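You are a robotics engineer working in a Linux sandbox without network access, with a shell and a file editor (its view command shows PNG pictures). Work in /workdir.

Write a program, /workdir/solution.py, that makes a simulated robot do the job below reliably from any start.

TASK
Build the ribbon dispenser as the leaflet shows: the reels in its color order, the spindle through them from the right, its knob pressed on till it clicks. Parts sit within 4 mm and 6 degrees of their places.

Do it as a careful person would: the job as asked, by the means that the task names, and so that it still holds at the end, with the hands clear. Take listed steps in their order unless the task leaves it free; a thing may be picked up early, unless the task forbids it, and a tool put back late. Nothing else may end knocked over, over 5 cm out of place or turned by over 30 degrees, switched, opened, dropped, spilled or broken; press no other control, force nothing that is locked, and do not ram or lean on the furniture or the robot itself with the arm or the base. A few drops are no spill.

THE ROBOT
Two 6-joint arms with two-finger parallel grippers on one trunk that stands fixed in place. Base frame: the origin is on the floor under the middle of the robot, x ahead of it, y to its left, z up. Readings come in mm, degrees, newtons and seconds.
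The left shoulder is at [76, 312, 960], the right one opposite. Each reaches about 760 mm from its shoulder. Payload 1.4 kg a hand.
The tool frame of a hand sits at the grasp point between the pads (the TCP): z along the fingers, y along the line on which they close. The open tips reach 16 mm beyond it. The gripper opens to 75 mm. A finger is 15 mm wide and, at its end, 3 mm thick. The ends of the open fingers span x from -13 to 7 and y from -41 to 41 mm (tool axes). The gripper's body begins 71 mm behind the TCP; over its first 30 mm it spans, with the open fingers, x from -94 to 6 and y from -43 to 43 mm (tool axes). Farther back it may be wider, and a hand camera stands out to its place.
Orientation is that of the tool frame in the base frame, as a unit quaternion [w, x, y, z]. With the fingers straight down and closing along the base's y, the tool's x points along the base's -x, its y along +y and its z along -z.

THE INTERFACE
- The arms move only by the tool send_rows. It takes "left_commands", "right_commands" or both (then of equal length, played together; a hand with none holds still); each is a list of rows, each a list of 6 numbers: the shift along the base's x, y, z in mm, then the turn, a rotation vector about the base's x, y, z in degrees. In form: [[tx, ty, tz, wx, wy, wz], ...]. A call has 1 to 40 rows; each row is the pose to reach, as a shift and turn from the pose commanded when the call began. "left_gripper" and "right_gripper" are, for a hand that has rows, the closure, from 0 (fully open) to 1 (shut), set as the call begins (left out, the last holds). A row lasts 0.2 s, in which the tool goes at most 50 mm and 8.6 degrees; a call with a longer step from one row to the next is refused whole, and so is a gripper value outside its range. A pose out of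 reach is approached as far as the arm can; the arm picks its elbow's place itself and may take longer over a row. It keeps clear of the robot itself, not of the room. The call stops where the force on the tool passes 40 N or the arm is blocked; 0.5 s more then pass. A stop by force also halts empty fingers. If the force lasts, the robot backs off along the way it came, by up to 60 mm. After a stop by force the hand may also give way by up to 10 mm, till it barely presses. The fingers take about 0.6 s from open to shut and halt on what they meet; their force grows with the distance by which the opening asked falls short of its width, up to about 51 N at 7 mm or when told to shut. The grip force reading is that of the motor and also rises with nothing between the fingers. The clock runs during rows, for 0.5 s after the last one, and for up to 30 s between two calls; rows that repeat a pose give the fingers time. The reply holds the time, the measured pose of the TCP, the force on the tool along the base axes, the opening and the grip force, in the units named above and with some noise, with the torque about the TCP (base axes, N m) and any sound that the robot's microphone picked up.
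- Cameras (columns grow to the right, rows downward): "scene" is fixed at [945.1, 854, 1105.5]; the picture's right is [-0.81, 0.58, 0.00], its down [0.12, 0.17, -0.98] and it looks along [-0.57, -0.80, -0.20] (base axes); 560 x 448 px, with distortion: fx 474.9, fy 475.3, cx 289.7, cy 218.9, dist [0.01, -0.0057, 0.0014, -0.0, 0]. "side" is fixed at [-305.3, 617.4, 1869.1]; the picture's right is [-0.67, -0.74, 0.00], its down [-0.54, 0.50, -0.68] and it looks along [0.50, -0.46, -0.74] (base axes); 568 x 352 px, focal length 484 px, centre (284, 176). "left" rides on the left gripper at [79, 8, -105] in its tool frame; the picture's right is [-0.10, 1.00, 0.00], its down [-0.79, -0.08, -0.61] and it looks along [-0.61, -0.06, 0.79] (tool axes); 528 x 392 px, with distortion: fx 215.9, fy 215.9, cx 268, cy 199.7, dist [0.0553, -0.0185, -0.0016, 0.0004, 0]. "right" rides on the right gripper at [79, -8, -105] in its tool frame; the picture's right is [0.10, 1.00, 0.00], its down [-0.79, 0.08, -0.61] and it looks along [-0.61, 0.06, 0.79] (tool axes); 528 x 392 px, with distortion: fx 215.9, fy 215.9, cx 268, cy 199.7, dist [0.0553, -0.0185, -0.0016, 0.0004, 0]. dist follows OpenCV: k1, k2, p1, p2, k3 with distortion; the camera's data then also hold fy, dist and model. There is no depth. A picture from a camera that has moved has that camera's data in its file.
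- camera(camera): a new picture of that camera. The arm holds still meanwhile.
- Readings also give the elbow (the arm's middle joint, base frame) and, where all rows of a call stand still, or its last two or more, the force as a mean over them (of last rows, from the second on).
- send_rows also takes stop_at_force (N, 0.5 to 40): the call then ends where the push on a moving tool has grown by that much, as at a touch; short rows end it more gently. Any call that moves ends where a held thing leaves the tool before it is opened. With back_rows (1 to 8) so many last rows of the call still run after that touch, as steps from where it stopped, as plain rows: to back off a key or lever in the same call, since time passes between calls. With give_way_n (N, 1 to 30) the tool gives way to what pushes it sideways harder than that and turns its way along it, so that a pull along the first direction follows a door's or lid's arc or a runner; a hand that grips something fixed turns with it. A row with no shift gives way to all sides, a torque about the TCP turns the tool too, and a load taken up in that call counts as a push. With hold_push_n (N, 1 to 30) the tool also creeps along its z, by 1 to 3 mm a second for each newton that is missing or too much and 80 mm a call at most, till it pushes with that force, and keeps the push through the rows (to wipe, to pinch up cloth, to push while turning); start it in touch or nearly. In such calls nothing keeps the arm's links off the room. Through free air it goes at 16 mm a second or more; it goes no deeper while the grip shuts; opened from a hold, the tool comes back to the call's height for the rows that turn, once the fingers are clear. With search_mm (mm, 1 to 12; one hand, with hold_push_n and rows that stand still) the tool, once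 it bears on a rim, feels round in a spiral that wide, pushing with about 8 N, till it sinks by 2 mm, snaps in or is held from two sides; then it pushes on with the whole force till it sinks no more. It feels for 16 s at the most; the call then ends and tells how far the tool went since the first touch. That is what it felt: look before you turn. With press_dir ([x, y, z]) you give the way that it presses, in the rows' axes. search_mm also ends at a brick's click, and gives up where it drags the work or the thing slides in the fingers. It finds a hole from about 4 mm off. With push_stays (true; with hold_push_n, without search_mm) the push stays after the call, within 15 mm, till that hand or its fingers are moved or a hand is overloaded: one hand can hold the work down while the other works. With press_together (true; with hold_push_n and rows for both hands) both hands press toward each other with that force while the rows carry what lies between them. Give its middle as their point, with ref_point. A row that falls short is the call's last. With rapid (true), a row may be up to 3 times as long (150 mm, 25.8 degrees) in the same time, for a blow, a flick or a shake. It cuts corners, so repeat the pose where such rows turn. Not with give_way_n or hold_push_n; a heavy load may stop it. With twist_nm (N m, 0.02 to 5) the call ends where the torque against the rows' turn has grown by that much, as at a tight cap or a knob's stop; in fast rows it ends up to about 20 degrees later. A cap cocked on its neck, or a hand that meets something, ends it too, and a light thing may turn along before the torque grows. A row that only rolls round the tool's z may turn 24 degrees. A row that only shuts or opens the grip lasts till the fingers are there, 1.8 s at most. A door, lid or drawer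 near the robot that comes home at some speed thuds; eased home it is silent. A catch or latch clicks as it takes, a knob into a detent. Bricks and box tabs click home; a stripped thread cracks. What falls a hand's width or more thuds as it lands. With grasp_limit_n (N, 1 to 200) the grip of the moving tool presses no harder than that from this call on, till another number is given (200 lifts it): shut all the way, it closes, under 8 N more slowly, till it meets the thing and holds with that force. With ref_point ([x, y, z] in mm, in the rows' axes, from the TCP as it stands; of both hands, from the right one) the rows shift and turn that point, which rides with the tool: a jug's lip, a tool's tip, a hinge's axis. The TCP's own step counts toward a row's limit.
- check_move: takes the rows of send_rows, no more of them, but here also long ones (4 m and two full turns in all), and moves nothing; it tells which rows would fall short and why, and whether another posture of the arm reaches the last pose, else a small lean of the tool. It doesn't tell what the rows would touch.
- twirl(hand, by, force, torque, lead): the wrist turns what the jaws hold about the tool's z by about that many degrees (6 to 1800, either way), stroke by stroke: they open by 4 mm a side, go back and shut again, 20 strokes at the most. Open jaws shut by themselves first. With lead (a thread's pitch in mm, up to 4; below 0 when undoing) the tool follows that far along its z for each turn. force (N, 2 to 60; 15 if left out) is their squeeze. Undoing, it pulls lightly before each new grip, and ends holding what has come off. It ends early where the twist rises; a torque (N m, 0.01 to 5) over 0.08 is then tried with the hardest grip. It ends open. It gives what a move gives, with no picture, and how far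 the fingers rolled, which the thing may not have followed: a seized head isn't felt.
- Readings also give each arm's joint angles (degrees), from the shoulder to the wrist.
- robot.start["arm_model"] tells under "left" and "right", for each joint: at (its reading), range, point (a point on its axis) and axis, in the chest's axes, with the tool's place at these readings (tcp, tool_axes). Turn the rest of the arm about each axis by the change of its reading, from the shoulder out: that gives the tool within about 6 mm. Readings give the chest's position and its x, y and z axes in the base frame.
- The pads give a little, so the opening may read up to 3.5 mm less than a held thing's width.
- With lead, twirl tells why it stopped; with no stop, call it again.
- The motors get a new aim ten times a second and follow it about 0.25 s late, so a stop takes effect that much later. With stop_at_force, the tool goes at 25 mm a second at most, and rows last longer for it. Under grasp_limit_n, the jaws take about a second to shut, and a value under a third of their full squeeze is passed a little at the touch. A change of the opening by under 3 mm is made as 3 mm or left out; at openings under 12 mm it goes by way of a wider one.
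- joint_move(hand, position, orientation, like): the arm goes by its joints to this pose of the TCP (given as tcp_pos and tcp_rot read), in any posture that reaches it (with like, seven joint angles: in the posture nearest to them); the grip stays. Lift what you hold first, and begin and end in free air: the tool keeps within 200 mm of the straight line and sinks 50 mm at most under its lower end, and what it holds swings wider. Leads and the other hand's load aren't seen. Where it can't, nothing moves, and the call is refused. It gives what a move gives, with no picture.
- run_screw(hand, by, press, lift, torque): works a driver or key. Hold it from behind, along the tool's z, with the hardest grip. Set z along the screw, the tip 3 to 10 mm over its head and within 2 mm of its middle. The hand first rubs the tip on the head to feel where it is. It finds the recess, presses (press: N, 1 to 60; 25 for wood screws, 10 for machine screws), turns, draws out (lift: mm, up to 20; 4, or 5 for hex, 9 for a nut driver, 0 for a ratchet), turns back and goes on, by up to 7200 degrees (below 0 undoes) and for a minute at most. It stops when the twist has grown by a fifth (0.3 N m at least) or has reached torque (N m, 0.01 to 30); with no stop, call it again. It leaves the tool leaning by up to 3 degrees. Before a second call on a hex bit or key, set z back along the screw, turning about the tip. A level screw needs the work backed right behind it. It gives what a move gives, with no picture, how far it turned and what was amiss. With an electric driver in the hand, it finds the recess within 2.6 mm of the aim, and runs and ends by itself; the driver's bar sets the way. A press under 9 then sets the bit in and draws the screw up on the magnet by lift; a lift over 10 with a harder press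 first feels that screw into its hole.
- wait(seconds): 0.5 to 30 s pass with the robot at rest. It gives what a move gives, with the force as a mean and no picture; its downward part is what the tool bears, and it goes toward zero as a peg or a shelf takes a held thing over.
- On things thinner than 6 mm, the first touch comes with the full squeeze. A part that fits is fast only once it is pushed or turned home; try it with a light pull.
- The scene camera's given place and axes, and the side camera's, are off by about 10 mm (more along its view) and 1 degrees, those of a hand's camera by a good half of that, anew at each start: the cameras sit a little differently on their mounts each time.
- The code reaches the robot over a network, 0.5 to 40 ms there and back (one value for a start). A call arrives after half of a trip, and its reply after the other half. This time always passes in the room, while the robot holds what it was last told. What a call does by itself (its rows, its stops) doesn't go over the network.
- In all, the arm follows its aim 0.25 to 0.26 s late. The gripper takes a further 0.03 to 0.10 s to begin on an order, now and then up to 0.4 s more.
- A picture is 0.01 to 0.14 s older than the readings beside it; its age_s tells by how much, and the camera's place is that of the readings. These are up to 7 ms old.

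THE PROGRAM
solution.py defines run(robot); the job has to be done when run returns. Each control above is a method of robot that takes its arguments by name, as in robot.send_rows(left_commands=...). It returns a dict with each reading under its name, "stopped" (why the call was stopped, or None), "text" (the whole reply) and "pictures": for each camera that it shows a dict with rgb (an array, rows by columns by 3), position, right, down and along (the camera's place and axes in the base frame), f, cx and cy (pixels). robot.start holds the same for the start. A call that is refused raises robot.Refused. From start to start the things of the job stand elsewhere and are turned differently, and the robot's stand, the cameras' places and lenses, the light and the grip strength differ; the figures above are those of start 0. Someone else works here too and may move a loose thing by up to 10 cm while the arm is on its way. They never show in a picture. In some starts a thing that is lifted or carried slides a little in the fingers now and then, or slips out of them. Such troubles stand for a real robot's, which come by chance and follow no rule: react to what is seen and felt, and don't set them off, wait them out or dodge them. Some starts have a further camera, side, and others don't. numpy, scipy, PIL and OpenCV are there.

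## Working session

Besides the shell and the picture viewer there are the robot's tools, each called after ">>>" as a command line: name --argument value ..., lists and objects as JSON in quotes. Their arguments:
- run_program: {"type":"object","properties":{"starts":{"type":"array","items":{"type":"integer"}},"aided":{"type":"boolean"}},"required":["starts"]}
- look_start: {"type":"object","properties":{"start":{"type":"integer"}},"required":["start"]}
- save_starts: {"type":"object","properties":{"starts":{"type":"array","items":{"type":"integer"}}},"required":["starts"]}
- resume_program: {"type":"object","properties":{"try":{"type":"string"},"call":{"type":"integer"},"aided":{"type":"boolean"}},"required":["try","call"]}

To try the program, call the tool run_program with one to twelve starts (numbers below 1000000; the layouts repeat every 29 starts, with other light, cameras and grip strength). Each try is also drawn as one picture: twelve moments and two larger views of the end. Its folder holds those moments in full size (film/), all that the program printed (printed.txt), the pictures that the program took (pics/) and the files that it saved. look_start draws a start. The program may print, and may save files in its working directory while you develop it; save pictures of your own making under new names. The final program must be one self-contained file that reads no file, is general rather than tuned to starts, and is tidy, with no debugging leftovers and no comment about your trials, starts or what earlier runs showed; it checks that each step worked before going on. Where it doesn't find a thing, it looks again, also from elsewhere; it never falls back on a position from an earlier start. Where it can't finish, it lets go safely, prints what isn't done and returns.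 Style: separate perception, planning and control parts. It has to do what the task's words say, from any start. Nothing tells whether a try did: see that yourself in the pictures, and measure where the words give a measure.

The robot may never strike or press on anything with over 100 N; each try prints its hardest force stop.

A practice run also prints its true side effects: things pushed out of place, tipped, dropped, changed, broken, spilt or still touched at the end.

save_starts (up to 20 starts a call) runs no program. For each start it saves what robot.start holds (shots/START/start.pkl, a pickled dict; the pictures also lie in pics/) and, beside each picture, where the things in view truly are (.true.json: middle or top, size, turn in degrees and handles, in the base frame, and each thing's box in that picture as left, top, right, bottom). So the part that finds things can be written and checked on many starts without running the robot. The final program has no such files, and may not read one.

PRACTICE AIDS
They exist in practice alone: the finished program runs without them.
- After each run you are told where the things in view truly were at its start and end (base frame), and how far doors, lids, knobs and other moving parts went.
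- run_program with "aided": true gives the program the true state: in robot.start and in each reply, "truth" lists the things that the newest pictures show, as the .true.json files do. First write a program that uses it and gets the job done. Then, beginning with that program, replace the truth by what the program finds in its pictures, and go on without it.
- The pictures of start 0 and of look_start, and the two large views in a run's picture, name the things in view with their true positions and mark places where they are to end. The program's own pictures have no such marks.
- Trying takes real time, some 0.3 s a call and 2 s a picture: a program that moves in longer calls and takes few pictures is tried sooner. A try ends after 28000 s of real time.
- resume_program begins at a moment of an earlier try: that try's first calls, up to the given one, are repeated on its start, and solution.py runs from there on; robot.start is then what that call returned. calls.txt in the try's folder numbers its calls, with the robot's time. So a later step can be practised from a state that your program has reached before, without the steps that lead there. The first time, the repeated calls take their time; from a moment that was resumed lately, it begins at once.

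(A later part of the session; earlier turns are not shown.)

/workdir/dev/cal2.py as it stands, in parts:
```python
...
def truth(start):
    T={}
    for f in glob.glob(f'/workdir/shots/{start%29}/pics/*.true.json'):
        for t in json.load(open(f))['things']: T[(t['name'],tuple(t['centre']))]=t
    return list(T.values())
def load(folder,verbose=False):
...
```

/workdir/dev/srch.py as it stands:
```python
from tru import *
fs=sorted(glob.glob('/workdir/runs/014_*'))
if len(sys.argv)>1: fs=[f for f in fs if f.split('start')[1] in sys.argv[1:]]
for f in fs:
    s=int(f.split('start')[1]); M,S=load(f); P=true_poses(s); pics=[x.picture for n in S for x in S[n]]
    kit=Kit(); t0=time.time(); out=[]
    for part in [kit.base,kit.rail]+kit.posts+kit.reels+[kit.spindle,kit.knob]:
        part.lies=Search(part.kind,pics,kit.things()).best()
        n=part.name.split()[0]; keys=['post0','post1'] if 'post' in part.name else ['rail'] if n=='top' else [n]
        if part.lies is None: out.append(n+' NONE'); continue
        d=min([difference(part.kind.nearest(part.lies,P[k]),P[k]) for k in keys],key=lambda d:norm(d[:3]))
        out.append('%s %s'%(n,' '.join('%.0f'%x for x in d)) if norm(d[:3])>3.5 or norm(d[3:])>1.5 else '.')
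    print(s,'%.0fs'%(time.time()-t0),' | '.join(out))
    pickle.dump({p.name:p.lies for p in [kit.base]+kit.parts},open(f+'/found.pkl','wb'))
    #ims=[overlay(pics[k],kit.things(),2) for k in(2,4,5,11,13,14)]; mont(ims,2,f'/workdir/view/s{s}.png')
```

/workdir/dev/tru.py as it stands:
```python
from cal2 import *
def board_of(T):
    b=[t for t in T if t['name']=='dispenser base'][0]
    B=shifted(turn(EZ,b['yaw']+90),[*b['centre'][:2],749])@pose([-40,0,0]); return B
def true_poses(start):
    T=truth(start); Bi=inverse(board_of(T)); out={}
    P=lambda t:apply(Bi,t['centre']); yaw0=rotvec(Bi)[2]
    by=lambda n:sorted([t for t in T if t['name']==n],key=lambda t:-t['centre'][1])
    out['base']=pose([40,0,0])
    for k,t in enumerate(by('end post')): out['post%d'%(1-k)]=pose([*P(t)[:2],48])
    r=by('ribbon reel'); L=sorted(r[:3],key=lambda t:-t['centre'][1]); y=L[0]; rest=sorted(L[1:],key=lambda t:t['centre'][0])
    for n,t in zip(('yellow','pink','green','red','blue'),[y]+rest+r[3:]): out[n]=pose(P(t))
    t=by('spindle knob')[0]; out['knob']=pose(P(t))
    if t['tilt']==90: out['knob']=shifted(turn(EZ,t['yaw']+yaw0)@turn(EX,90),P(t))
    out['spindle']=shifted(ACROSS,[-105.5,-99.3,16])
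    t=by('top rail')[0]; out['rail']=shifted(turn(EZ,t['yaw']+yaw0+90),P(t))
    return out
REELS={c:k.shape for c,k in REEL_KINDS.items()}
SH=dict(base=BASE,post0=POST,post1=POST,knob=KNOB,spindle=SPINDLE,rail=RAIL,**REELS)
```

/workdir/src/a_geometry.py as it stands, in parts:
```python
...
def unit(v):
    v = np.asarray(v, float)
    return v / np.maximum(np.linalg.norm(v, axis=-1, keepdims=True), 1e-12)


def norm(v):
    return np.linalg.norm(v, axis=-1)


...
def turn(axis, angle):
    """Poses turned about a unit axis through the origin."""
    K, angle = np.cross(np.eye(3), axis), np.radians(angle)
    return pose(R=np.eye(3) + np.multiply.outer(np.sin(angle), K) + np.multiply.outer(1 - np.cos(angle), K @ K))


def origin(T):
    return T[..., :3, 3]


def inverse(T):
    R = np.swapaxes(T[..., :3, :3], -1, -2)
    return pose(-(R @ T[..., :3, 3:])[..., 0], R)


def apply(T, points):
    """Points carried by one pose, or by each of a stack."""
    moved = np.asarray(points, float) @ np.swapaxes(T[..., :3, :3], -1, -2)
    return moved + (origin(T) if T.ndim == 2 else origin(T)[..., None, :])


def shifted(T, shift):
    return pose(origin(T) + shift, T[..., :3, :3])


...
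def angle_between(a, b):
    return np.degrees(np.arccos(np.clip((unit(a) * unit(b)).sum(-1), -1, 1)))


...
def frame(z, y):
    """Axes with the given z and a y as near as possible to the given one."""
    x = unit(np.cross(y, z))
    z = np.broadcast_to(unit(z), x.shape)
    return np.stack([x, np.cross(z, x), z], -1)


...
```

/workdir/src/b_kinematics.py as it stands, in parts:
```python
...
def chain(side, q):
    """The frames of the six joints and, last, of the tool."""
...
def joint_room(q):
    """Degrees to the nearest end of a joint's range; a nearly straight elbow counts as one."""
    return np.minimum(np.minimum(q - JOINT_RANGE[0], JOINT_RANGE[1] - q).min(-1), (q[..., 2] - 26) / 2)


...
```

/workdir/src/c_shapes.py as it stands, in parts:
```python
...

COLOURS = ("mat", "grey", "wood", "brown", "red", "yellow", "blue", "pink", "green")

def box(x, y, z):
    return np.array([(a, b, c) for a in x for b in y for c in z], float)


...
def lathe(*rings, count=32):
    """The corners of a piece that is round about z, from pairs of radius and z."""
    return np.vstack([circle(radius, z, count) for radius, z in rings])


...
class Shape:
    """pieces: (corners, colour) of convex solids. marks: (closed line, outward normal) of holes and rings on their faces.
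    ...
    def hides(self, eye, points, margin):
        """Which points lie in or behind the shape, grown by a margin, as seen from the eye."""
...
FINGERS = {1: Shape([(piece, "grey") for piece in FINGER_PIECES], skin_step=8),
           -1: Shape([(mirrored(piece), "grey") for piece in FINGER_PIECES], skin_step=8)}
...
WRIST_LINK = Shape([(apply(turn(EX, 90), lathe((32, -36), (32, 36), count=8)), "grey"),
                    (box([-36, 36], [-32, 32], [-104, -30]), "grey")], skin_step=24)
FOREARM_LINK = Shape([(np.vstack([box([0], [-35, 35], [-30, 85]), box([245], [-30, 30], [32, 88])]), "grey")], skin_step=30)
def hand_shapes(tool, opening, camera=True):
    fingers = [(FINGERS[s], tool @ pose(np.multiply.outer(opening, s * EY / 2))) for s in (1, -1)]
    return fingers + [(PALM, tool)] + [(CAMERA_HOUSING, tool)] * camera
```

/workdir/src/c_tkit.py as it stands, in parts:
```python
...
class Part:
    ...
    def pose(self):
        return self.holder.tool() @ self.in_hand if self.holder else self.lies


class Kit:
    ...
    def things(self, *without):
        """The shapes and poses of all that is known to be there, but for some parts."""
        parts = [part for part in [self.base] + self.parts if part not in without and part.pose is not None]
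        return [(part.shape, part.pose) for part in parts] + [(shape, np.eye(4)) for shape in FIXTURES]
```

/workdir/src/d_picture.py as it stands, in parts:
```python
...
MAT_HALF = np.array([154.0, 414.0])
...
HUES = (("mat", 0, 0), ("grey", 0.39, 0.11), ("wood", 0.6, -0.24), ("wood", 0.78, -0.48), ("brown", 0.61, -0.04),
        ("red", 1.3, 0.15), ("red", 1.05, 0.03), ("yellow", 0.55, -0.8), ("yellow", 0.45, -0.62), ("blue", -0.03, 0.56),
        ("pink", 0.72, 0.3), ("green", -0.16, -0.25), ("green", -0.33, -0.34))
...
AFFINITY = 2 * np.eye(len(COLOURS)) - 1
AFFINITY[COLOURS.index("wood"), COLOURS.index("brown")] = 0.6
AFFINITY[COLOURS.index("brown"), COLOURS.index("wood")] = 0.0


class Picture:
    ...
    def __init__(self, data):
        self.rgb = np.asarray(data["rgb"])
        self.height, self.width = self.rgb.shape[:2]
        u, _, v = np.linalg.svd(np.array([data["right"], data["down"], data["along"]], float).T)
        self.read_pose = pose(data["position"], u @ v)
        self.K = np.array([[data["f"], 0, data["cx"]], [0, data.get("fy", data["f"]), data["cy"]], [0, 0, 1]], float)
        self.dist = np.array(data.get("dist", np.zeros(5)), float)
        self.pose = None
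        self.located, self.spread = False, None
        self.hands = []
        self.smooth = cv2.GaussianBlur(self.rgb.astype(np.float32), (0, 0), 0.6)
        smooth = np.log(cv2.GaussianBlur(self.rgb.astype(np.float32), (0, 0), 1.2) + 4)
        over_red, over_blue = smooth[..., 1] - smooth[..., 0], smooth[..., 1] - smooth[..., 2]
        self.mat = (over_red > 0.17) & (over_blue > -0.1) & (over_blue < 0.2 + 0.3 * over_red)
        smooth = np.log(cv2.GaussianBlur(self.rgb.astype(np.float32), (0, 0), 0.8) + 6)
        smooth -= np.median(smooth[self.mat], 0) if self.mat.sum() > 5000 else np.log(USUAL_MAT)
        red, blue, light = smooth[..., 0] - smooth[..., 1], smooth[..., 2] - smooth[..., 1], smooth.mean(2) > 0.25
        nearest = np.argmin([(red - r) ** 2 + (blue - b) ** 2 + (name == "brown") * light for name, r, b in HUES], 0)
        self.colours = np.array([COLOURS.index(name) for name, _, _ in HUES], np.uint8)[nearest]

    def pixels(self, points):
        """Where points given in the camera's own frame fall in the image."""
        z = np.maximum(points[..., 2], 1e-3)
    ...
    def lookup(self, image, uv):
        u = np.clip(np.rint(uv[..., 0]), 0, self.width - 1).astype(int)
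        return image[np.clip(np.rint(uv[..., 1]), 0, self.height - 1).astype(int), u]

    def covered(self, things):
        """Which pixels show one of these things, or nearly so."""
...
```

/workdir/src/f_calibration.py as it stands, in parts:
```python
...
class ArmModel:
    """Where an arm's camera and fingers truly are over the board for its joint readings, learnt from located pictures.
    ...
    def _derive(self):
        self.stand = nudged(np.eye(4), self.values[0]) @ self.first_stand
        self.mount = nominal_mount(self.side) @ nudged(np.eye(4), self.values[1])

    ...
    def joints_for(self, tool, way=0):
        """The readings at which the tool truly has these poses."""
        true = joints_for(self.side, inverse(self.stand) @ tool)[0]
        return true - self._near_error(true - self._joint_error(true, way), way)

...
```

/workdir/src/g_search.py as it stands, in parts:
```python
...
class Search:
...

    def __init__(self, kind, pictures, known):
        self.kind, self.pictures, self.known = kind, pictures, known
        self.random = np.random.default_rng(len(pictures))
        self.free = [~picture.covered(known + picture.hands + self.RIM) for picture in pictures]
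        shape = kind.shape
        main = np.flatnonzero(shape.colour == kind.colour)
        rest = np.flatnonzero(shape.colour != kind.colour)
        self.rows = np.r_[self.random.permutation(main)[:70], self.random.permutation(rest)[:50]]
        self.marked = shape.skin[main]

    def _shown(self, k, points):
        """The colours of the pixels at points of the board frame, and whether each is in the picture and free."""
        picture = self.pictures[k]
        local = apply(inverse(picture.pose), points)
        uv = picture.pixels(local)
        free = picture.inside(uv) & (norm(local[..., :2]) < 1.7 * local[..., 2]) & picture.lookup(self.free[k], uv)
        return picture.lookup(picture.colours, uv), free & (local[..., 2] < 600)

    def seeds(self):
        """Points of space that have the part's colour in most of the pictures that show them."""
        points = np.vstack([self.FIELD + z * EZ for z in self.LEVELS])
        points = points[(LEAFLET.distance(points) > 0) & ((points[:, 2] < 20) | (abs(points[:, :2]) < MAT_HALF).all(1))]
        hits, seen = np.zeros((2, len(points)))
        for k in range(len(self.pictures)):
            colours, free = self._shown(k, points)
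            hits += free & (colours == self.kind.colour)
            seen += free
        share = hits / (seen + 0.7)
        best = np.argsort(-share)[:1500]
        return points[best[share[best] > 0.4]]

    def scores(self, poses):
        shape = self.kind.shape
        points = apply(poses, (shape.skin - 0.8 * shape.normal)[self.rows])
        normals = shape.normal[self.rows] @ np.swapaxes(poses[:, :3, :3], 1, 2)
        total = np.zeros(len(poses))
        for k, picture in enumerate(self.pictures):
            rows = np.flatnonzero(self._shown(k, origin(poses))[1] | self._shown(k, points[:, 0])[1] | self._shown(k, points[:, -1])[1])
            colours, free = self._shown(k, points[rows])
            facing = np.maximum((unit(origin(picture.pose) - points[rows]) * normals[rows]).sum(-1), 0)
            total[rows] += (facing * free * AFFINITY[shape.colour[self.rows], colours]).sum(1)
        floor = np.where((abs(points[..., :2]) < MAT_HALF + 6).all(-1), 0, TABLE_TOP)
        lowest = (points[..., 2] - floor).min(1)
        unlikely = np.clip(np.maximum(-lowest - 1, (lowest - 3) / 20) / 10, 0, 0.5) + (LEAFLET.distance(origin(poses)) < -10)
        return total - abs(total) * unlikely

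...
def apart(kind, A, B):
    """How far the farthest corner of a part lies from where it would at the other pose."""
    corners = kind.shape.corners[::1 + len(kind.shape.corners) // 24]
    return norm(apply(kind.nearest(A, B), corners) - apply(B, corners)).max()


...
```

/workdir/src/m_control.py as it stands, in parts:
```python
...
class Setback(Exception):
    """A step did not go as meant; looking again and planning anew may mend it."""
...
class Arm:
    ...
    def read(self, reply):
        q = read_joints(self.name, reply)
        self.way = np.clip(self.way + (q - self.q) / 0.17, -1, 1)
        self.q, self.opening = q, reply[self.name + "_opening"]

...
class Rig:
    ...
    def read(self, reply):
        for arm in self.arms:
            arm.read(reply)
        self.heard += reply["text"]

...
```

View /workdir/view/a.png

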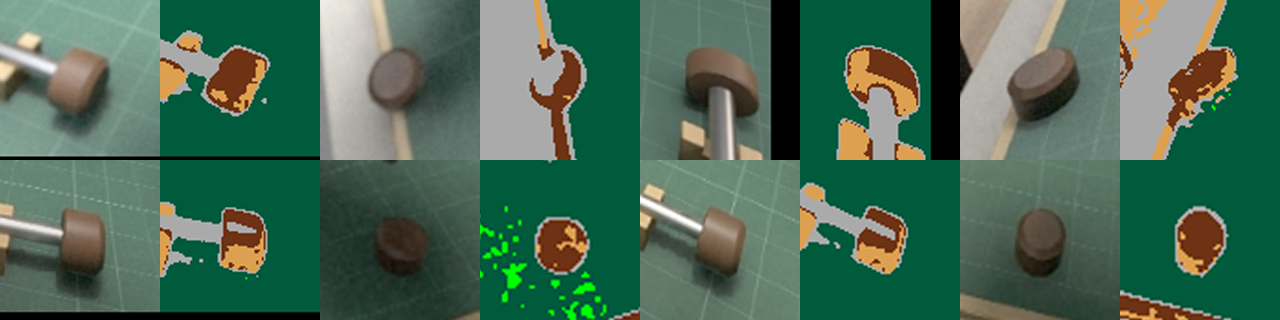

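```bash
cd /workdir; python - <<'E'
p='src/c_shapes.py'; s=open(p).read()
s=s.replace('COLOURS = ("mat", "grey", "wood",','COLOURS = ("mat", "grey", "dull", "wood",')
open(p,'w').write(s)
p='src/d_picture.py'; s=open(p).read()
s=s.replace('''AFFINITY[COLOURS.index("wood"), COLOURS.index("brown")] = 0.6
AFFINITY[COLOURS.index("brown"), COLOURS.index("wood")] = 0.0
''','''AFFINITY[:, COLOURS.index("dull")] = 0
for _thing, _pixel, _value in (("wood", "brown", 0.6), ("brown", "wood", 0.3), ("brown", "dull", 0.3), ("grey", "dull", 0.5)):
    AFFINITY[COLOURS.index(_thing), COLOURS.index(_pixel)] = _value
''')
s=s.replace('''smooth.mean(2) > 0.25
        nearest = np.argmin([(red - r) ** 2 + (blue - b) ** 2 + (name == "brown") * light for name, r, b in HUES], 0)
        self.colours = np.array([COLOURS.index(name) for name, _, _ in HUES], np.uint8)[nearest]
''','''smooth.mean(2)
        nearest = np.argmin([(red - r) ** 2 + (blue - b) ** 2 + (name == "brown") * (light > 0.25) for name, r, b in HUES], 0)
        self.colours = np.array([COLOURS.index(name) for name, _, _ in HUES], np.uint8)[nearest]
        dull = (self.colours == COLOURS.index("grey")) & (light < 0.1) | (self.colours == COLOURS.index("mat")) & (light < -0.9)
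        self.colours[dull] = COLOURS.index("dull")
''')
open(p,'w').write(s)
p='src/g_search.py'; s=open(p).read()
a=s.index("    def __init__(self, kind, pictures, known):"); b=s.index("        floor = np.where(")
s=s[:a]+'''    def __init__(self, kind, pictures, known):
        self.kind, self.pictures, self.known = kind, pictures, known
        self.random = np.random.default_rng(len(pictures))
        shape = kind.shape
        main, rest = np.flatnonzero(shape.colour == kind.colour), np.flatnonzero(shape.colour != kind.colour)
        self.rows = np.r_[self.random.permutation(main)[:70], self.random.permutation(rest)[:50]]
        self.layer = (shape.colour[self.rows] != kind.colour).astype(int)
        self.marked = shape.skin[main]
        self.evidence = [self._evidence(picture) for picture in pictures]

    def _evidence(self, picture):
        """What each pixel says for the part's colour and for grey. Known things and wide areas of one colour say nothing."""
        free = ~picture.covered(self.known + picture.hands + self.RIM)
        layers = []
        for colour, size in ((self.kind.colour, norm(self.marked.std(0))), (COLOURS.index("grey"), 15)):
            says = (AFFINITY[colour][picture.colours] * free).astype(np.float32)
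            around = cv2.blur(cv2.blur((says > 0).astype(np.float32), (int(3 * size),) * 2), (int(3 * size),) * 2)
            layers.append(np.where(says > 0, says * np.clip(2 - 2.5 * around, 0, 1), says))
        return np.dstack(layers + [free.astype(np.float32)])

    def _shown(self, k, points):
        """The evidence of one picture at points of the board frame, and whether it has any."""
        picture = self.pictures[k]
        local = apply(inverse(picture.pose), points)
        uv = picture.pixels(local)
        inside = picture.inside(uv) & (norm(local[..., :2]) < 1.7 * local[..., 2]) & (local[..., 2] < 600)
        return picture.lookup(self.evidence[k], uv) * inside[..., None]

    def seeds(self):
        """Points of space that have the part's colour in most of the pictures that show them."""
        points = np.vstack([self.FIELD + z * EZ for z in self.LEVELS])
        points = points[(LEAFLET.distance(points) > 0) & ((points[:, 2] < 20) | (abs(points[:, :2]) < MAT_HALF).all(1))]
        evidence = sum(self._shown(k, points) for k in range(len(self.pictures)))
        share = evidence[:, 0] / (evidence[:, 2] + 1.5)
        best = np.argsort(-share)[:1500]
        return points[best[share[best] > max(0.1, 0.4 * share.max())]]

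    def scores(self, poses):
        shape = self.kind.shape
        points = apply(poses, (shape.skin - 0.8 * shape.normal)[self.rows])
        normals = shape.normal[self.rows] @ np.swapaxes(poses[:, :3, :3], 1, 2)
        total = np.zeros(len(poses))
        for k, picture in enumerate(self.pictures):
            rows = np.flatnonzero(self._shown(k, points[:, ::20])[..., 2].any(1))
            says = self._shown(k, points[rows])[:, np.arange(len(self.rows)), self.layer]
            total[rows] += (np.maximum((unit(origin(picture.pose) - points[rows]) * normals[rows]).sum(-1), 0) * says).sum(1)
'''+s[b:]
open(p,'w').write(s)
E
cat > src/h_planning.py <<'E'
# ======================================================================================
# Planning: keeping clear, routes, viewpoints, and how each part gets to its seat
# ======================================================================================

# A shape to keep clear of, with an extra margin for what is not known about it.
Obstacle = namedtuple("Obstacle", "shape pose margin")

BENCH = [Obstacle(Shape([(corners, "grey")], skin_step=400), np.eye(4), margin) for corners, margin in (
    (box([-160, 160], [-420, 420], [-60, 0]), 0), (box([-215, 900], [-900, 900], [-90, TABLE_TOP]), 0),
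    (box([0, 500], [460, 900], [TABLE_TOP, 90]), 5), (box([230, 600], [-900, -480], [TABLE_TOP, 15]), 0))] + [Obstacle(LEAFLET, np.eye(4), 3)]
TRUNK = Shape([(box([-200, 140], [-400, 400], [780, 860]), "grey")]
              + [(lathe((35, 860), (35, 1000), count=8) + [60, 300 * side, 0], "grey") for side in (1, -1)], skin_step=200)
FAR = 30.0


def aimed(place, yaw=0, tilt=0, roll=0):
    """A tool pose with the fingers down, tilted away from the robot, swung round by yaw and rolled about the fingers."""
    return shifted(turn(EZ, yaw) @ turn(EY, -tilt) @ turn(EZ, roll) @ turn(EY, 180), place)


def backed(tool, distance):
    return tool @ pose(-distance * EZ)


def hand_bodies(tool, opening):
    """The shapes of a hand; what lies farther from the fingertips is less sure to be where it is meant to be."""
    return [Obstacle(shape, T, 0 if shape in FINGERS.values() else 6) for shape, T in hand_shapes(tool, opening)]


def arm_bodies(arm, q, opening, load=None):
    """The shapes of an arm at one set of joint angles or at many, with a part in its hand."""
    frames = arm.model.frames(q)
    tool = frames[..., 6, :, :]
    links = [Obstacle(WRIST_LINK, frames[..., 3, :, :], 6), Obstacle(FOREARM_LINK, frames[..., 2, :, :], 6)]
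    return hand_bodies(tool, opening) + links + ([Obstacle(load.shape, tool @ load.in_hand, 0)] if load else [])


def clearance(bodies, obstacles):
    """For bodies that each have a stack of poses: how far they keep from the obstacles at each, up to about FAR."""
    count = len(bodies[0].pose)
    gaps = np.full(count, FAR)
    middles = np.array([apply(body.pose, [body.shape.middle])[:, 0] for body in bodies])
    reach = np.array([body.shape.radius + body.margin for body in bodies])[:, None]
    for shape, T, margin in obstacles if count else ():
        back = inverse(T)
        least = shape.distance(apply(back, middles), 400.0) - reach - margin
        for k in np.flatnonzero((least < gaps).any(1)):
            rows = np.flatnonzero((least[k] < gaps) & (gaps > -4))
            if len(rows):
                margins = margin + bodies[k].margin
                distances = shape.distance(apply(back @ bodies[k].pose[rows], bodies[k].shape.cloud), FAR + margins)
                gaps[rows] = np.minimum(gaps[rows], distances.min(1) - margins)
    return gaps


def shortfall(value, least, wanted):
    """A cost that is nothing from the wanted value up, grows below it, and is endless under the least."""
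    return np.where(value < least, np.inf, 3 * np.clip((wanted - value) / (wanted - least), 0, 1) ** 2)


class Planner:
    """Plans moves for the rig's arms among the things of the kit."""

    def __init__(self, rig, kit):
        self.rig, self.kit = rig, kit
        self.random = np.random.default_rng(0)

    def obstacles(self, arm, *without):
        """What an arm has to keep clear of, but for the other arm and some parts. Seated reels give a little."""
        parts = [part for part in [self.kit.base] + self.kit.parts if part.lies is not None and not part.holder and part not in without]
        return ([Obstacle(part.shape, part.lies, -3 if part.seated and part in self.kit.reels else 0) for part in parts]
                + [Obstacle(shape, np.eye(4), 0) for shape in FIXTURES] + BENCH + [Obstacle(TRUNK, arm.model.stand, 14)])

    def other_arm(self, arm, margin=6):
        other = self.rig.other(arm)
        return [body._replace(margin=body.margin + margin) for body in arm_bodies(other, other.q, other.opening, other.load)]

    def rest(self, arm):
        """Joint angles at which an arm is out of the way."""
        return joints_for(arm.side, aimed([300, 380 * arm.side, 1020], 0, 15))[0]

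    def _leg_is_clear(self, arm, start, end, obstacles, ends):
        """Whether a straight line in joint space keeps clear; near the route's ends it needs no more room than they have."""
        tools = chain(arm.side, np.linspace(start, end, 5))[:, 6]
        count = int(max(norm(np.diff(origin(tools), axis=0)).sum() / 14, abs(end - start).max() / 4)) + 2
        q = np.linspace(start, end, count)
        bodies = arm_bodies(arm, q, arm.opening, arm.load)
        need = np.min([np.minimum(gap - 1 + 0.1 * norm(origin(bodies[2].pose) - place), 16) for place, gap in ends], 0)
        return (clearance(bodies, obstacles) >= need).all()

    def route(self, arm, goal):
        """Corners in joint space of a clear way to the goal, or None."""
        obstacles = self.obstacles(arm) + self.other_arm(arm)
        both = np.array([arm.q, goal])
        bodies = arm_bodies(arm, both, arm.opening, arm.load)
        tools, gaps = bodies[2].pose, clearance(bodies, obstacles)
        if gaps[1] < 0:
            return None
        ends = list(zip(origin(tools), gaps))

        def beside(k):
            poses = np.array([shifted(backed(tools[k], back), up * EZ) for back, up in ((0, 40), (40, 20), (0, 90), (60, 80), (30, 160))])
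            return [[]] + [[q] for q in arm.model.joints_for(poses)[arm.model.room(poses) > 2]]

        middles = both.mean(0) + self.random.normal(size=(25, 6)) * [20, 20, 20, 30, 25, 40]
        middles = [[q] for q in np.vstack([self.rest(arm), middles]) if joint_room(q) > 5]
        ways = [first + middle + last + [goal] for first in beside(0) for last in beside(1) for middle in [[]] + middles]
        ways.sort(key=lambda way: abs(np.diff([arm.q] + way, axis=0) * [3, 3, 3, 1, 1, 0.5]).max(1).sum() + 15 * len(way))
        known = {}
        for way in ways:
            legs = [(a.tobytes() + b.tobytes(), a, b) for a, b in zip([arm.q] + way, way)]
            if all(known.get(key, True) for key, _, _ in legs) and len(known) < 250:
                for key, a, b in legs:
                    if key not in known:
                        known[key] = self._leg_is_clear(arm, a, b, obstacles, ends)
                    if not known[key]:
                        break
                else:
                    return way
        return None

    def viewpoints(self, arm, points, hiding, beside=(), obstacles=None, downward=40):
        """Joint angles, best first, from which an arm's camera sees these points near and from another side than the eyes beside."""
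        middle = points.mean(0)
        size = norm(points - middle).max()
        azimuth, height, distance = np.radians(np.mgrid[0:360:15, 15:80:12, 0:3].reshape(3, -1))
        distance = max(185, 2.2 * size) + np.degrees(distance) * 55
        outward = np.c_[np.cos(azimuth) * np.cos(height), np.sin(azimuth) * np.cos(height), np.sin(height)]
        eyes = middle + outward * distance[:, None]
        offs = np.array([turn(EZ, roll) @ turn(EY, aside) @ turn(EX, -off) for roll in (0, -35, 35) for aside in (0, -18, 18) for off in (17, 26)])
        tools = pose(eyes, frame(-outward, EZ))[:, None] @ offs @ inverse(arm.model.mount)
        room = arm.model.room(tools)
        cost = shortfall(room, 4, 12) / 6 + np.log(distance / 185)[:, None] * 2 + ((np.degrees(height) - downward) / 35)[:, None] ** 2
        cost += np.linspace(0, 0.2, len(offs))
        for k in np.flatnonzero(np.isfinite(cost).any(1)):
            hidden = np.zeros(len(points), bool)
            for shape, T in hiding:
                hidden |= shape.hides(apply(inverse(T), eyes[k]), apply(inverse(T), points), 2)
            alike = max([1 - np.sin(np.radians(angle_between(outward[k], eye - middle))) for eye in beside], default=0)
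            cost[k] += 4 * hidden.mean() + 2.5 * alike
        order = np.argsort(cost, axis=None)[:min(np.isfinite(cost).sum(), 480)]
        obstacles = self.obstacles(arm) + self.other_arm(arm) if obstacles is None else obstacles
        for first in range(0, len(order), 40):
            q = arm.model.joints_for(tools.reshape(-1, 4, 4)[order[first:first + 40]])
            yield from q[clearance(arm_bodies(arm, q, arm.opening), obstacles) > 14]
E
cat > src/i_transfer.py <<'E'
# An arm with one of its grasps on a part, and what it costs to come by it or to finish with it.
Hold = namedtuple("Hold", "arm grasp cost")

STAND_OFF = 45.0
LIFT = 30.0


def open_width(grasp, spare=22):
    return min(grasp.width + spare, 75)


class Transfer:
    """Chooses how a part gets to its seat: with one grasp, or changed from hand to hand or by way of the mat."""

    def __init__(self, planner, part):
        self.planner, self.part, self.kind, self.kit = planner, part, part.kind, planner.kit
        self.arms = planner.rig.arms
        self.obstacles = {arm: planner.obstacles(arm, part) for arm in self.arms}
        self.grasps = [grasp._replace(tool=alike @ grasp.tool) for grasp in self.kind.grasps for alike in self.kind.symmetries]

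    def _strain(self, arm, ways, openings, wanted=6.0, keep=None):
        """What it costs an arm to pass through each row of tool poses, for nearness to its joints' ends and to things."""
        cost = shortfall(arm.model.room(ways).min(1), 1.5, 11)
        rows = np.argsort(cost)[:min(np.isfinite(cost).sum(), keep or len(cost))]
        cost[np.setdiff1d(np.arange(len(cost)), rows)] = np.inf
        for step in range(ways.shape[1]):
            rows = rows[np.isfinite(cost[rows])]
            bodies = arm_bodies(arm, arm.model.joints_for(ways[rows, step]), openings[rows])
            cost[rows] += shortfall(clearance(bodies, self.obstacles[arm]), 0.5, wanted) / (1 + step)
        return cost

    def _take_cost(self, arm, tools, grasps):
        ways = np.stack([tools, backed(tools, STAND_OFF), shifted(tools, self.way_out())], 1)
        return self._strain(arm, ways, np.array([open_width(grasp) for grasp in grasps]))

    def way_out(self):
        """The shift that frees the part from where it lies: back along its way in if it is on that, else up."""
        way_in = self.kit.base.lies[:3, :3] @ self.kind.way_in
        short, aside = progress(self.kit, self.part, self.part.pose)
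        return -way_in * (self.kind.entry - short + 15) if aside < 5 and short < self.kind.entry and way_in[2] > -0.5 else LIFT * EZ

    def seat_way(self, tools):
        """For poses of the tool with the part at home: those, and the poses on the way in and after letting go."""
        way_in = self.kit.base.lies[:3, :3] @ self.kind.way_in
        return np.stack([tools, shifted(tools, -way_in * (self.kind.entry + self.kind.lead)), shifted(tools, -way_in * self.kind.entry / 2),
                         backed(tools, 30)], -3)

    def _seat_cost(self, arm, tools, grasps):
        return self._strain(arm, self.seat_way(tools), np.array([grasp.width + 4 for grasp in grasps]))

    def _holds(self, T, cost_of, count=40):
        """The best holds on the part at a pose."""
        holds = []
        for arm in self.arms:
            costs = cost_of(arm, T @ np.array([grasp.tool for grasp in self.grasps]), self.grasps) + [grasp.cost for grasp in self.grasps]
            holds += [Hold(arm, self.grasps[k], costs[k]) for k in np.argsort(costs)[:count] if np.isfinite(costs[k])]
        return holds

    def _alike(self, holds):
        """The best of the holds that only the part's symmetry tells apart."""
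        best = {}
        for hold in sorted(holds, key=lambda hold: hold.cost):
            best.setdefault((hold.arm, self._family(hold.grasp)), hold)
        return list(best.values())

    def _family(self, grasp):
        return min(tuple(np.round(T[:3].ravel(), 1) + 0.0) for T in self.kind.symmetries @ grasp.tool)

    def _spread(self, holds):
        return [hold._replace(grasp=hold.grasp._replace(tool=T)) for hold in holds for T in self.kind.symmetries @ hold.grasp.tool]

    def seat_for(self, arm, grasp):
        """The best pose of the tool with the part at home, and its cost."""
        tools = self.kit.home(self.part) @ self.kind.symmetries @ grasp.tool
        costs = self._seat_cost(arm, tools, [grasp] * len(tools))
        return tools[np.argmin(costs)], costs.min()

    def _air_stations(self, count=1500):
        """Poses of the part at which it may change hands, low over the mat, and their costs."""
        random = self.planner.random
        places = apply(self.arms[0].model.stand, random.uniform([340, -130, 749 + 95], [470, 130, 749 + 200], (count, 3)))
        places[:, 0] = np.clip(places[:, 0], -100, 20)
        poses = pose(places, Rotation.random(count, rng=random).as_matrix())
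        return poses, places[:, 2] / 200

    def _mat_stations(self):
        """Poses in which the part may be laid on a free piece of the mat, and their costs."""
        places = np.mgrid[-100:101:40, -320:321:40, 0:1].reshape(3, -1).T
        rests = [rest for rest in self.kind.rests if rest[2, 3] < 12.5 and (self.kind is not KNOB_KIND or abs(rest[2, 2]) > 0.5)]
        poses = (shifted(turn(EZ, np.arange(0, 360, 20.0))[:, None], places).reshape(-1, 1, 4, 4) @ np.array(rests)).reshape(-1, 4, 4)
        poses = poses[(abs(apply(poses, self.kind.shape.corners[::5])[..., :2]) < MAT_HALF - 15).all((1, 2))]
        poses = poses[self.planner.random.permutation(len(poses))[:1500]]
        bench = {id(obstacle) for obstacle in BENCH}
        gaps = clearance([Obstacle(self.kind.shape, poses, 0)], [o for o in self.obstacles[self.arms[0]] if id(o) not in bench])
        return poses[gaps > 15], shortfall(gaps[gaps > 15], 15, FAR) / 3 + 2.5

    def _reach(self, holds, stations, air):
        """What each hold costs at each station as far as the joints and the mat tell."""
        table = np.zeros((len(holds), len(stations)))
        for k, hold in enumerate(holds):
            tools = stations @ hold.grasp.tool
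            table[k] = shortfall(hold.arm.model.room(tools), 5, 16)
            lowest = np.min([apply(T, shape.corners)[..., 2].min(1) - margin for shape, T, margin in hand_bodies(tools, hold.grasp.width + 10)], 0)
            table[k] += shortfall(lowest, 15, 35) if air else shortfall(lowest, 0.5, 4)
            table[k] += np.maximum((tools @ hold.arm.model.mount)[:, 2, 2] + 0.6, 0) * 2
        return table

    def _hands_apart(self, giver, takers):
        """What it costs to have one hand on the part while each of some others comes for it, or the first draws back."""
        tools = np.array([taker.grasp.tool for taker in takers])
        openings = np.array([open_width(taker.grasp) for taker in takers])
        held = hand_bodies(giver.grasp.tool, giver.grasp.width) + hand_bodies(backed(giver.grasp.tool, 10), open_width(giver.grasp, 14))[:2]
        gaps = clearance(hand_bodies(tools, openings), held)
        near = gaps > 0
        gaps[near] = np.minimum(gaps[near], clearance(hand_bodies(tools[near], np.array([t.grasp.width for t in takers])[near])[:2], held))
        return shortfall(gaps, 3, 18)

    def _station_cost(self, giver, taker, station, air):
        """The full cost of one change of hold."""
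        give, take = station @ giver.grasp.tool, station @ taker.grasp.tool
        raised = give if air else shifted(give, LIFT * EZ)
        cost = self._strain(giver.arm, np.array([[give, backed(give, STAND_OFF), raised]]), np.array([open_width(giver.grasp, 14)]), 20 if air else 6)
        raised = take if air else shifted(take, LIFT * EZ)
        cost += self._strain(taker.arm, np.array([[take, backed(take, STAND_OFF), raised]]), np.array([open_width(taker.grasp)]), 20 if air else 6)
        if air and np.isfinite(cost[0]):
            standing = arm_bodies(giver.arm, giver.arm.model.joints_for(give), giver.grasp.width)
            coming = arm_bodies(taker.arm, taker.arm.model.joints_for(np.array([take, backed(take, STAND_OFF)])), open_width(taker.grasp))
            cost += shortfall(clearance(coming[2:], standing[2:]).min(), 12, FAR)
            cost += shortfall(clearance([Obstacle(self.kind.shape, station[None], 0)], self.obstacles[giver.arm]), 15, FAR)
        return cost[0]

    def _changes(self, givers, takers):
        """The cheapest changes of hold at first sight, as (cost, giver, taker, station, in the air)."""
        options = []
        for air, (stations, costs) in ((True, self._air_stations()), (False, self._mat_stations())):
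            give, take = self._reach(givers, stations, air), None
            usable = np.isfinite(give).any(0)
            stations, costs, give = stations[usable], costs[usable], give[:, usable]
            take = self._reach(takers, stations, air) + np.array([taker.cost for taker in takers])[:, None]
            for giver, row in zip(givers, give):
                total = giver.cost + row + costs + take
                if air:
                    rows = [k for k, taker in enumerate(takers) if taker.arm is not giver.arm and np.isfinite(total[k]).any()]
                    apart_cost = np.full(len(takers), np.inf)
                    apart_cost[rows] = self._hands_apart(giver, [takers[k] for k in rows]) if rows else 0
                    total += apart_cost[:, None]
                for k, s in zip(*np.unravel_index(np.argsort(total, axis=None)[:12], total.shape)):
                    if np.isfinite(total[k, s]):
                        options.append((total[k, s], total[k, s] - row[s] - take[k, s] + takers[k].cost, giver, takers[k], stations[s], air))
        return sorted(options, key=lambda option: option[0])

    def _best_change(self, givers, takers):
        best = (np.inf,)
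        for k, (rough, fixed, giver, taker, station, air) in enumerate(self._changes(givers, takers)[:60] if givers and takers else ()):
            if rough < best[0] or k < 8:
                best = min(best, (max(rough, fixed + self._station_cost(giver, taker, station, air)), giver, taker, station, air), key=lambda b: b[0])
        return best

    def plan(self):
        """The next hold and what follows it: (hold, None) to go straight to the seat, or (hold, (taker, station, in the air))."""
        part = self.part
        if part.holder:
            starts = [Hold(part.holder, part.grasp._replace(tool=inverse(part.in_hand)), 0)]
        else:
            starts = self._alike(self._holds(part.lies, self._take_cost))
        if not starts:
            raise Setback(f"the {part.name} can't be taken where it lies")
        finals = self._alike(self._holds(self.kit.home(part), self._seat_cost))
        if part is self.kit.knob:
            finals = [hold for hold in finals if hold.arm.side > 0 and not hold.grasp.flat]
        seat_costs = {(hold.arm, self._family(hold.grasp)): hold.cost - hold.grasp.cost for hold in finals}
        if part.holder:
            allowed = any(hold.arm is part.holder and hold.grasp.flat == part.grasp.flat for hold in finals)
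            direct = [(self.seat_for(*starts[0][:2])[1] if allowed else np.inf, starts[0])]
        else:
            direct = [(hold.cost + seat_costs.get((hold.arm, self._family(hold.grasp)), np.inf), hold) for hold in starts]
        cost, hold = min(direct, key=lambda option: option[0])
        if cost < 4.5:
            return hold, None, cost
        starts = sorted(starts, key=lambda hold: hold.cost)[:16]
        finals = sorted(finals, key=lambda hold: hold.cost)[:max(4, 100 // len(self.kind.symmetries))]
        change = self._best_change(starts, self._spread(finals))
        if np.isfinite(cost) and cost < change[0] + 2:
            return hold, None, cost
        if not np.isfinite(change[0]):
            change = self._best_change(starts, self._spread(self._between(finals)))
        if not np.isfinite(change[0]):
            raise Setback(f"no way is found for the {part.name}")
        return change[1], change[2:], change[0]

    def _between(self, finals):
        """Holds from which one more change leads to a final one."""
        picks = self.planner.random.permutation(len(self.kind.grasps))[:40]
        holds = [Hold(arm, self.kind.grasps[k], self.kind.grasps[k].cost) for arm in self.arms for k in picks]
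        best = {}
        for rough, _, giver, *_ in self._changes(holds, self._spread(finals[:8])):
            best.setdefault(id(giver), giver._replace(cost=rough))
        return list(best.values())[:max(4, 100 // len(self.kind.symmetries))]


def progress(kit, part, T):
    """How far a part at a pose is short of home along its way in, and how far its tips are beside that way."""
    home = part.kind.nearest(kit.home(part), T)
    way_in = kit.base.lies[:3, :3] @ part.kind.way_in
    miss = apply(home, part.kind.tips) - apply(T, part.kind.tips)
    return (miss @ way_in).mean(), norm(np.cross(miss, way_in)).max()
E
cat > dev/plan.py <<'E'
from tru import *
import types
class FakeArm:
    def __init__(s,name,stand):
        s.name,s.side=name,SIDES[name]; s.model=ArmModel(s.side); s.model.first_stand=stand; s.model._derive(); s.opening=75; s.load=None; s.way=np.zeros(6)
        s.q=joints_for(s.side,aimed([300,380*s.side,1020],0,15))[0]
    def tool(s): return s.model.frames(s.q)[6]
def world(start):
    T=truth(start); stand=inverse(board_of(T)); rig=types.SimpleNamespace(); rig.arms=[FakeArm(n,stand) for n in SIDES]; rig.other=lambda a:rig.arms[a is rig.arms[0]]
    kit=Kit(); P=true_poses(start); kit.base.lies=P['base']
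    for part,k in zip(kit.parts,['post0','post1',*REELS_FROM_LEFT,'spindle','knob','rail']): part.lies=P[k]
    t=[t for t in T if t['name']=='top rail'][0]
    if t['tilt']:
        best=min([kit.rail.lies@turn(EX,a) for a in np.linspace(-1,1,2)*min(t['tilt'],np.degrees((t['foot_top_z'][1]-t['foot_top_z'][0]-12)/200))],key=lambda R:-clearance([Obstacle(RAIL,R[None],0)],BENCH[:2]+[Obstacle(FIXTURES[2],np.eye(4),0)])[0]); kit.rail.lies=best
    return rig,kit,Planner(rig,kit)
def desc(T):
    z=T[:3,2]; return 'y%.0f t%.0f'%(np.degrees(np.arctan2(z[1],z[0])),np.degrees(np.arccos(-z[2])))
if __name__=='__main__':
  for s in map(int,sys.argv[1:]):
    rig,kit,pl=world(s); out=[]; t0=time.time()
    for part in kit.parts:
        tr=Transfer(pl,part)
        try:
            hold,ch,cost=tr.plan(); last=ch[0] if ch else hold
            out.append('%s %s%s %.1f'%(part.name[:2],hold.arm.name[0].upper(),('' if not ch else ('>' if ch[2] else '_')+ch[0].arm.name[0].upper()),cost)+('' if len(sys.argv)>3 else ' [%s w%d|%s w%d]'%(desc(part.lies@hold.grasp.tool),hold.grasp.width,desc(tr.seat_for(last.arm,last.grasp)[0]),last.grasp.width)))
        except Setback as e: out.append('%s FAIL(%s)'%(part.name[:2],str(e)[:6]))
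        part.lies=kit.home(part); part.seated=True
    print(s,'%.0fs'%(time.time()-t0),' | '.join(out),flush=True)
E
cd dev; python srch.py & python plan.py 5 24; wait
```

```text
5 5s ri L 0.0 [y0 t30 w12|y0 t30 w12] | le L 0.0 [y0 t30 w12|y0 t30 w12] | re L 3.0 [y-15 t45 w56|y-90 t45 w56] | ye L>R 2.6 [y0 t0 w56|y0 t30 w22] | bl R>L 2.9 [y0 t0 w56|y0 t30 w22] | pi L>R 2.4 [y0 t0 w56|y0 t30 w22] | gr R 3.3 [y60 t45 w56|y90 t45 w56] | sp R 1.1 [y90 t30 w24|y66 t33 w24] | kn L 1.5 [y-120 t45 w24|y-105 t47 w24] | to R 0.0 [y8 t43 w30|y90 t50 w30]
24 11s ri FAIL(no way) | le L 2.9 [y0 t50 w12|y0 t50 w12] | re R>L 4.2 [y0 t0 w56|y-0 t60 w22] | ye L>R 2.4 [y0 t0 w56|y0 t30 w22] | bl R>L 6.5 [y30 t15 w56|y74 t116 w56] | pi L>R 2.4 [y0 t0 w56|y0 t30 w22] | gr L>R 4.9 [y45 t15 w56|y0 t45 w22] | sp R 0.0 [y63 t0 w24|y0 t60 w24] | kn FAIL(no way) | to R>L 2.6 [y-12 t44 w30|y-0 t90 w12]
0 24s . | top -2 -1 -1 0 14 0 | . | . | . | . | . | . | . | spindle 1 0 -4 -2 0 -1 | .
13 24s . | top -1 1 0 -3 -22 0 | . | . | . | . | . | . | . | . | .
15 21s . | top 0 -1 -1 -4 -0 -0 | . | . | . | . | . | . | . | . | knob 1 0 -2 -1 56 0
23 19s . | top -1 -0 -0 1 5 0 | . | . | . | . | . | . | . | . | knob 0 -2 -1 -18 104 2
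24 22s . | top NONE | . | . | . | . | . | . | . | . | knob 1 -0 -3 -55 -80 0
3 17s . | . | . | . | . | . | . | . | . | . | knob NONE
8 23s . | . | . | . | . | . | . | . | . | . | knob -2 1 -3 41 76 0
9 21s . | top -8 2 -4 7 31 0 | . | . | . | . | . | . | . | spindle -1 -0 -2 1 -0 1 | .
```

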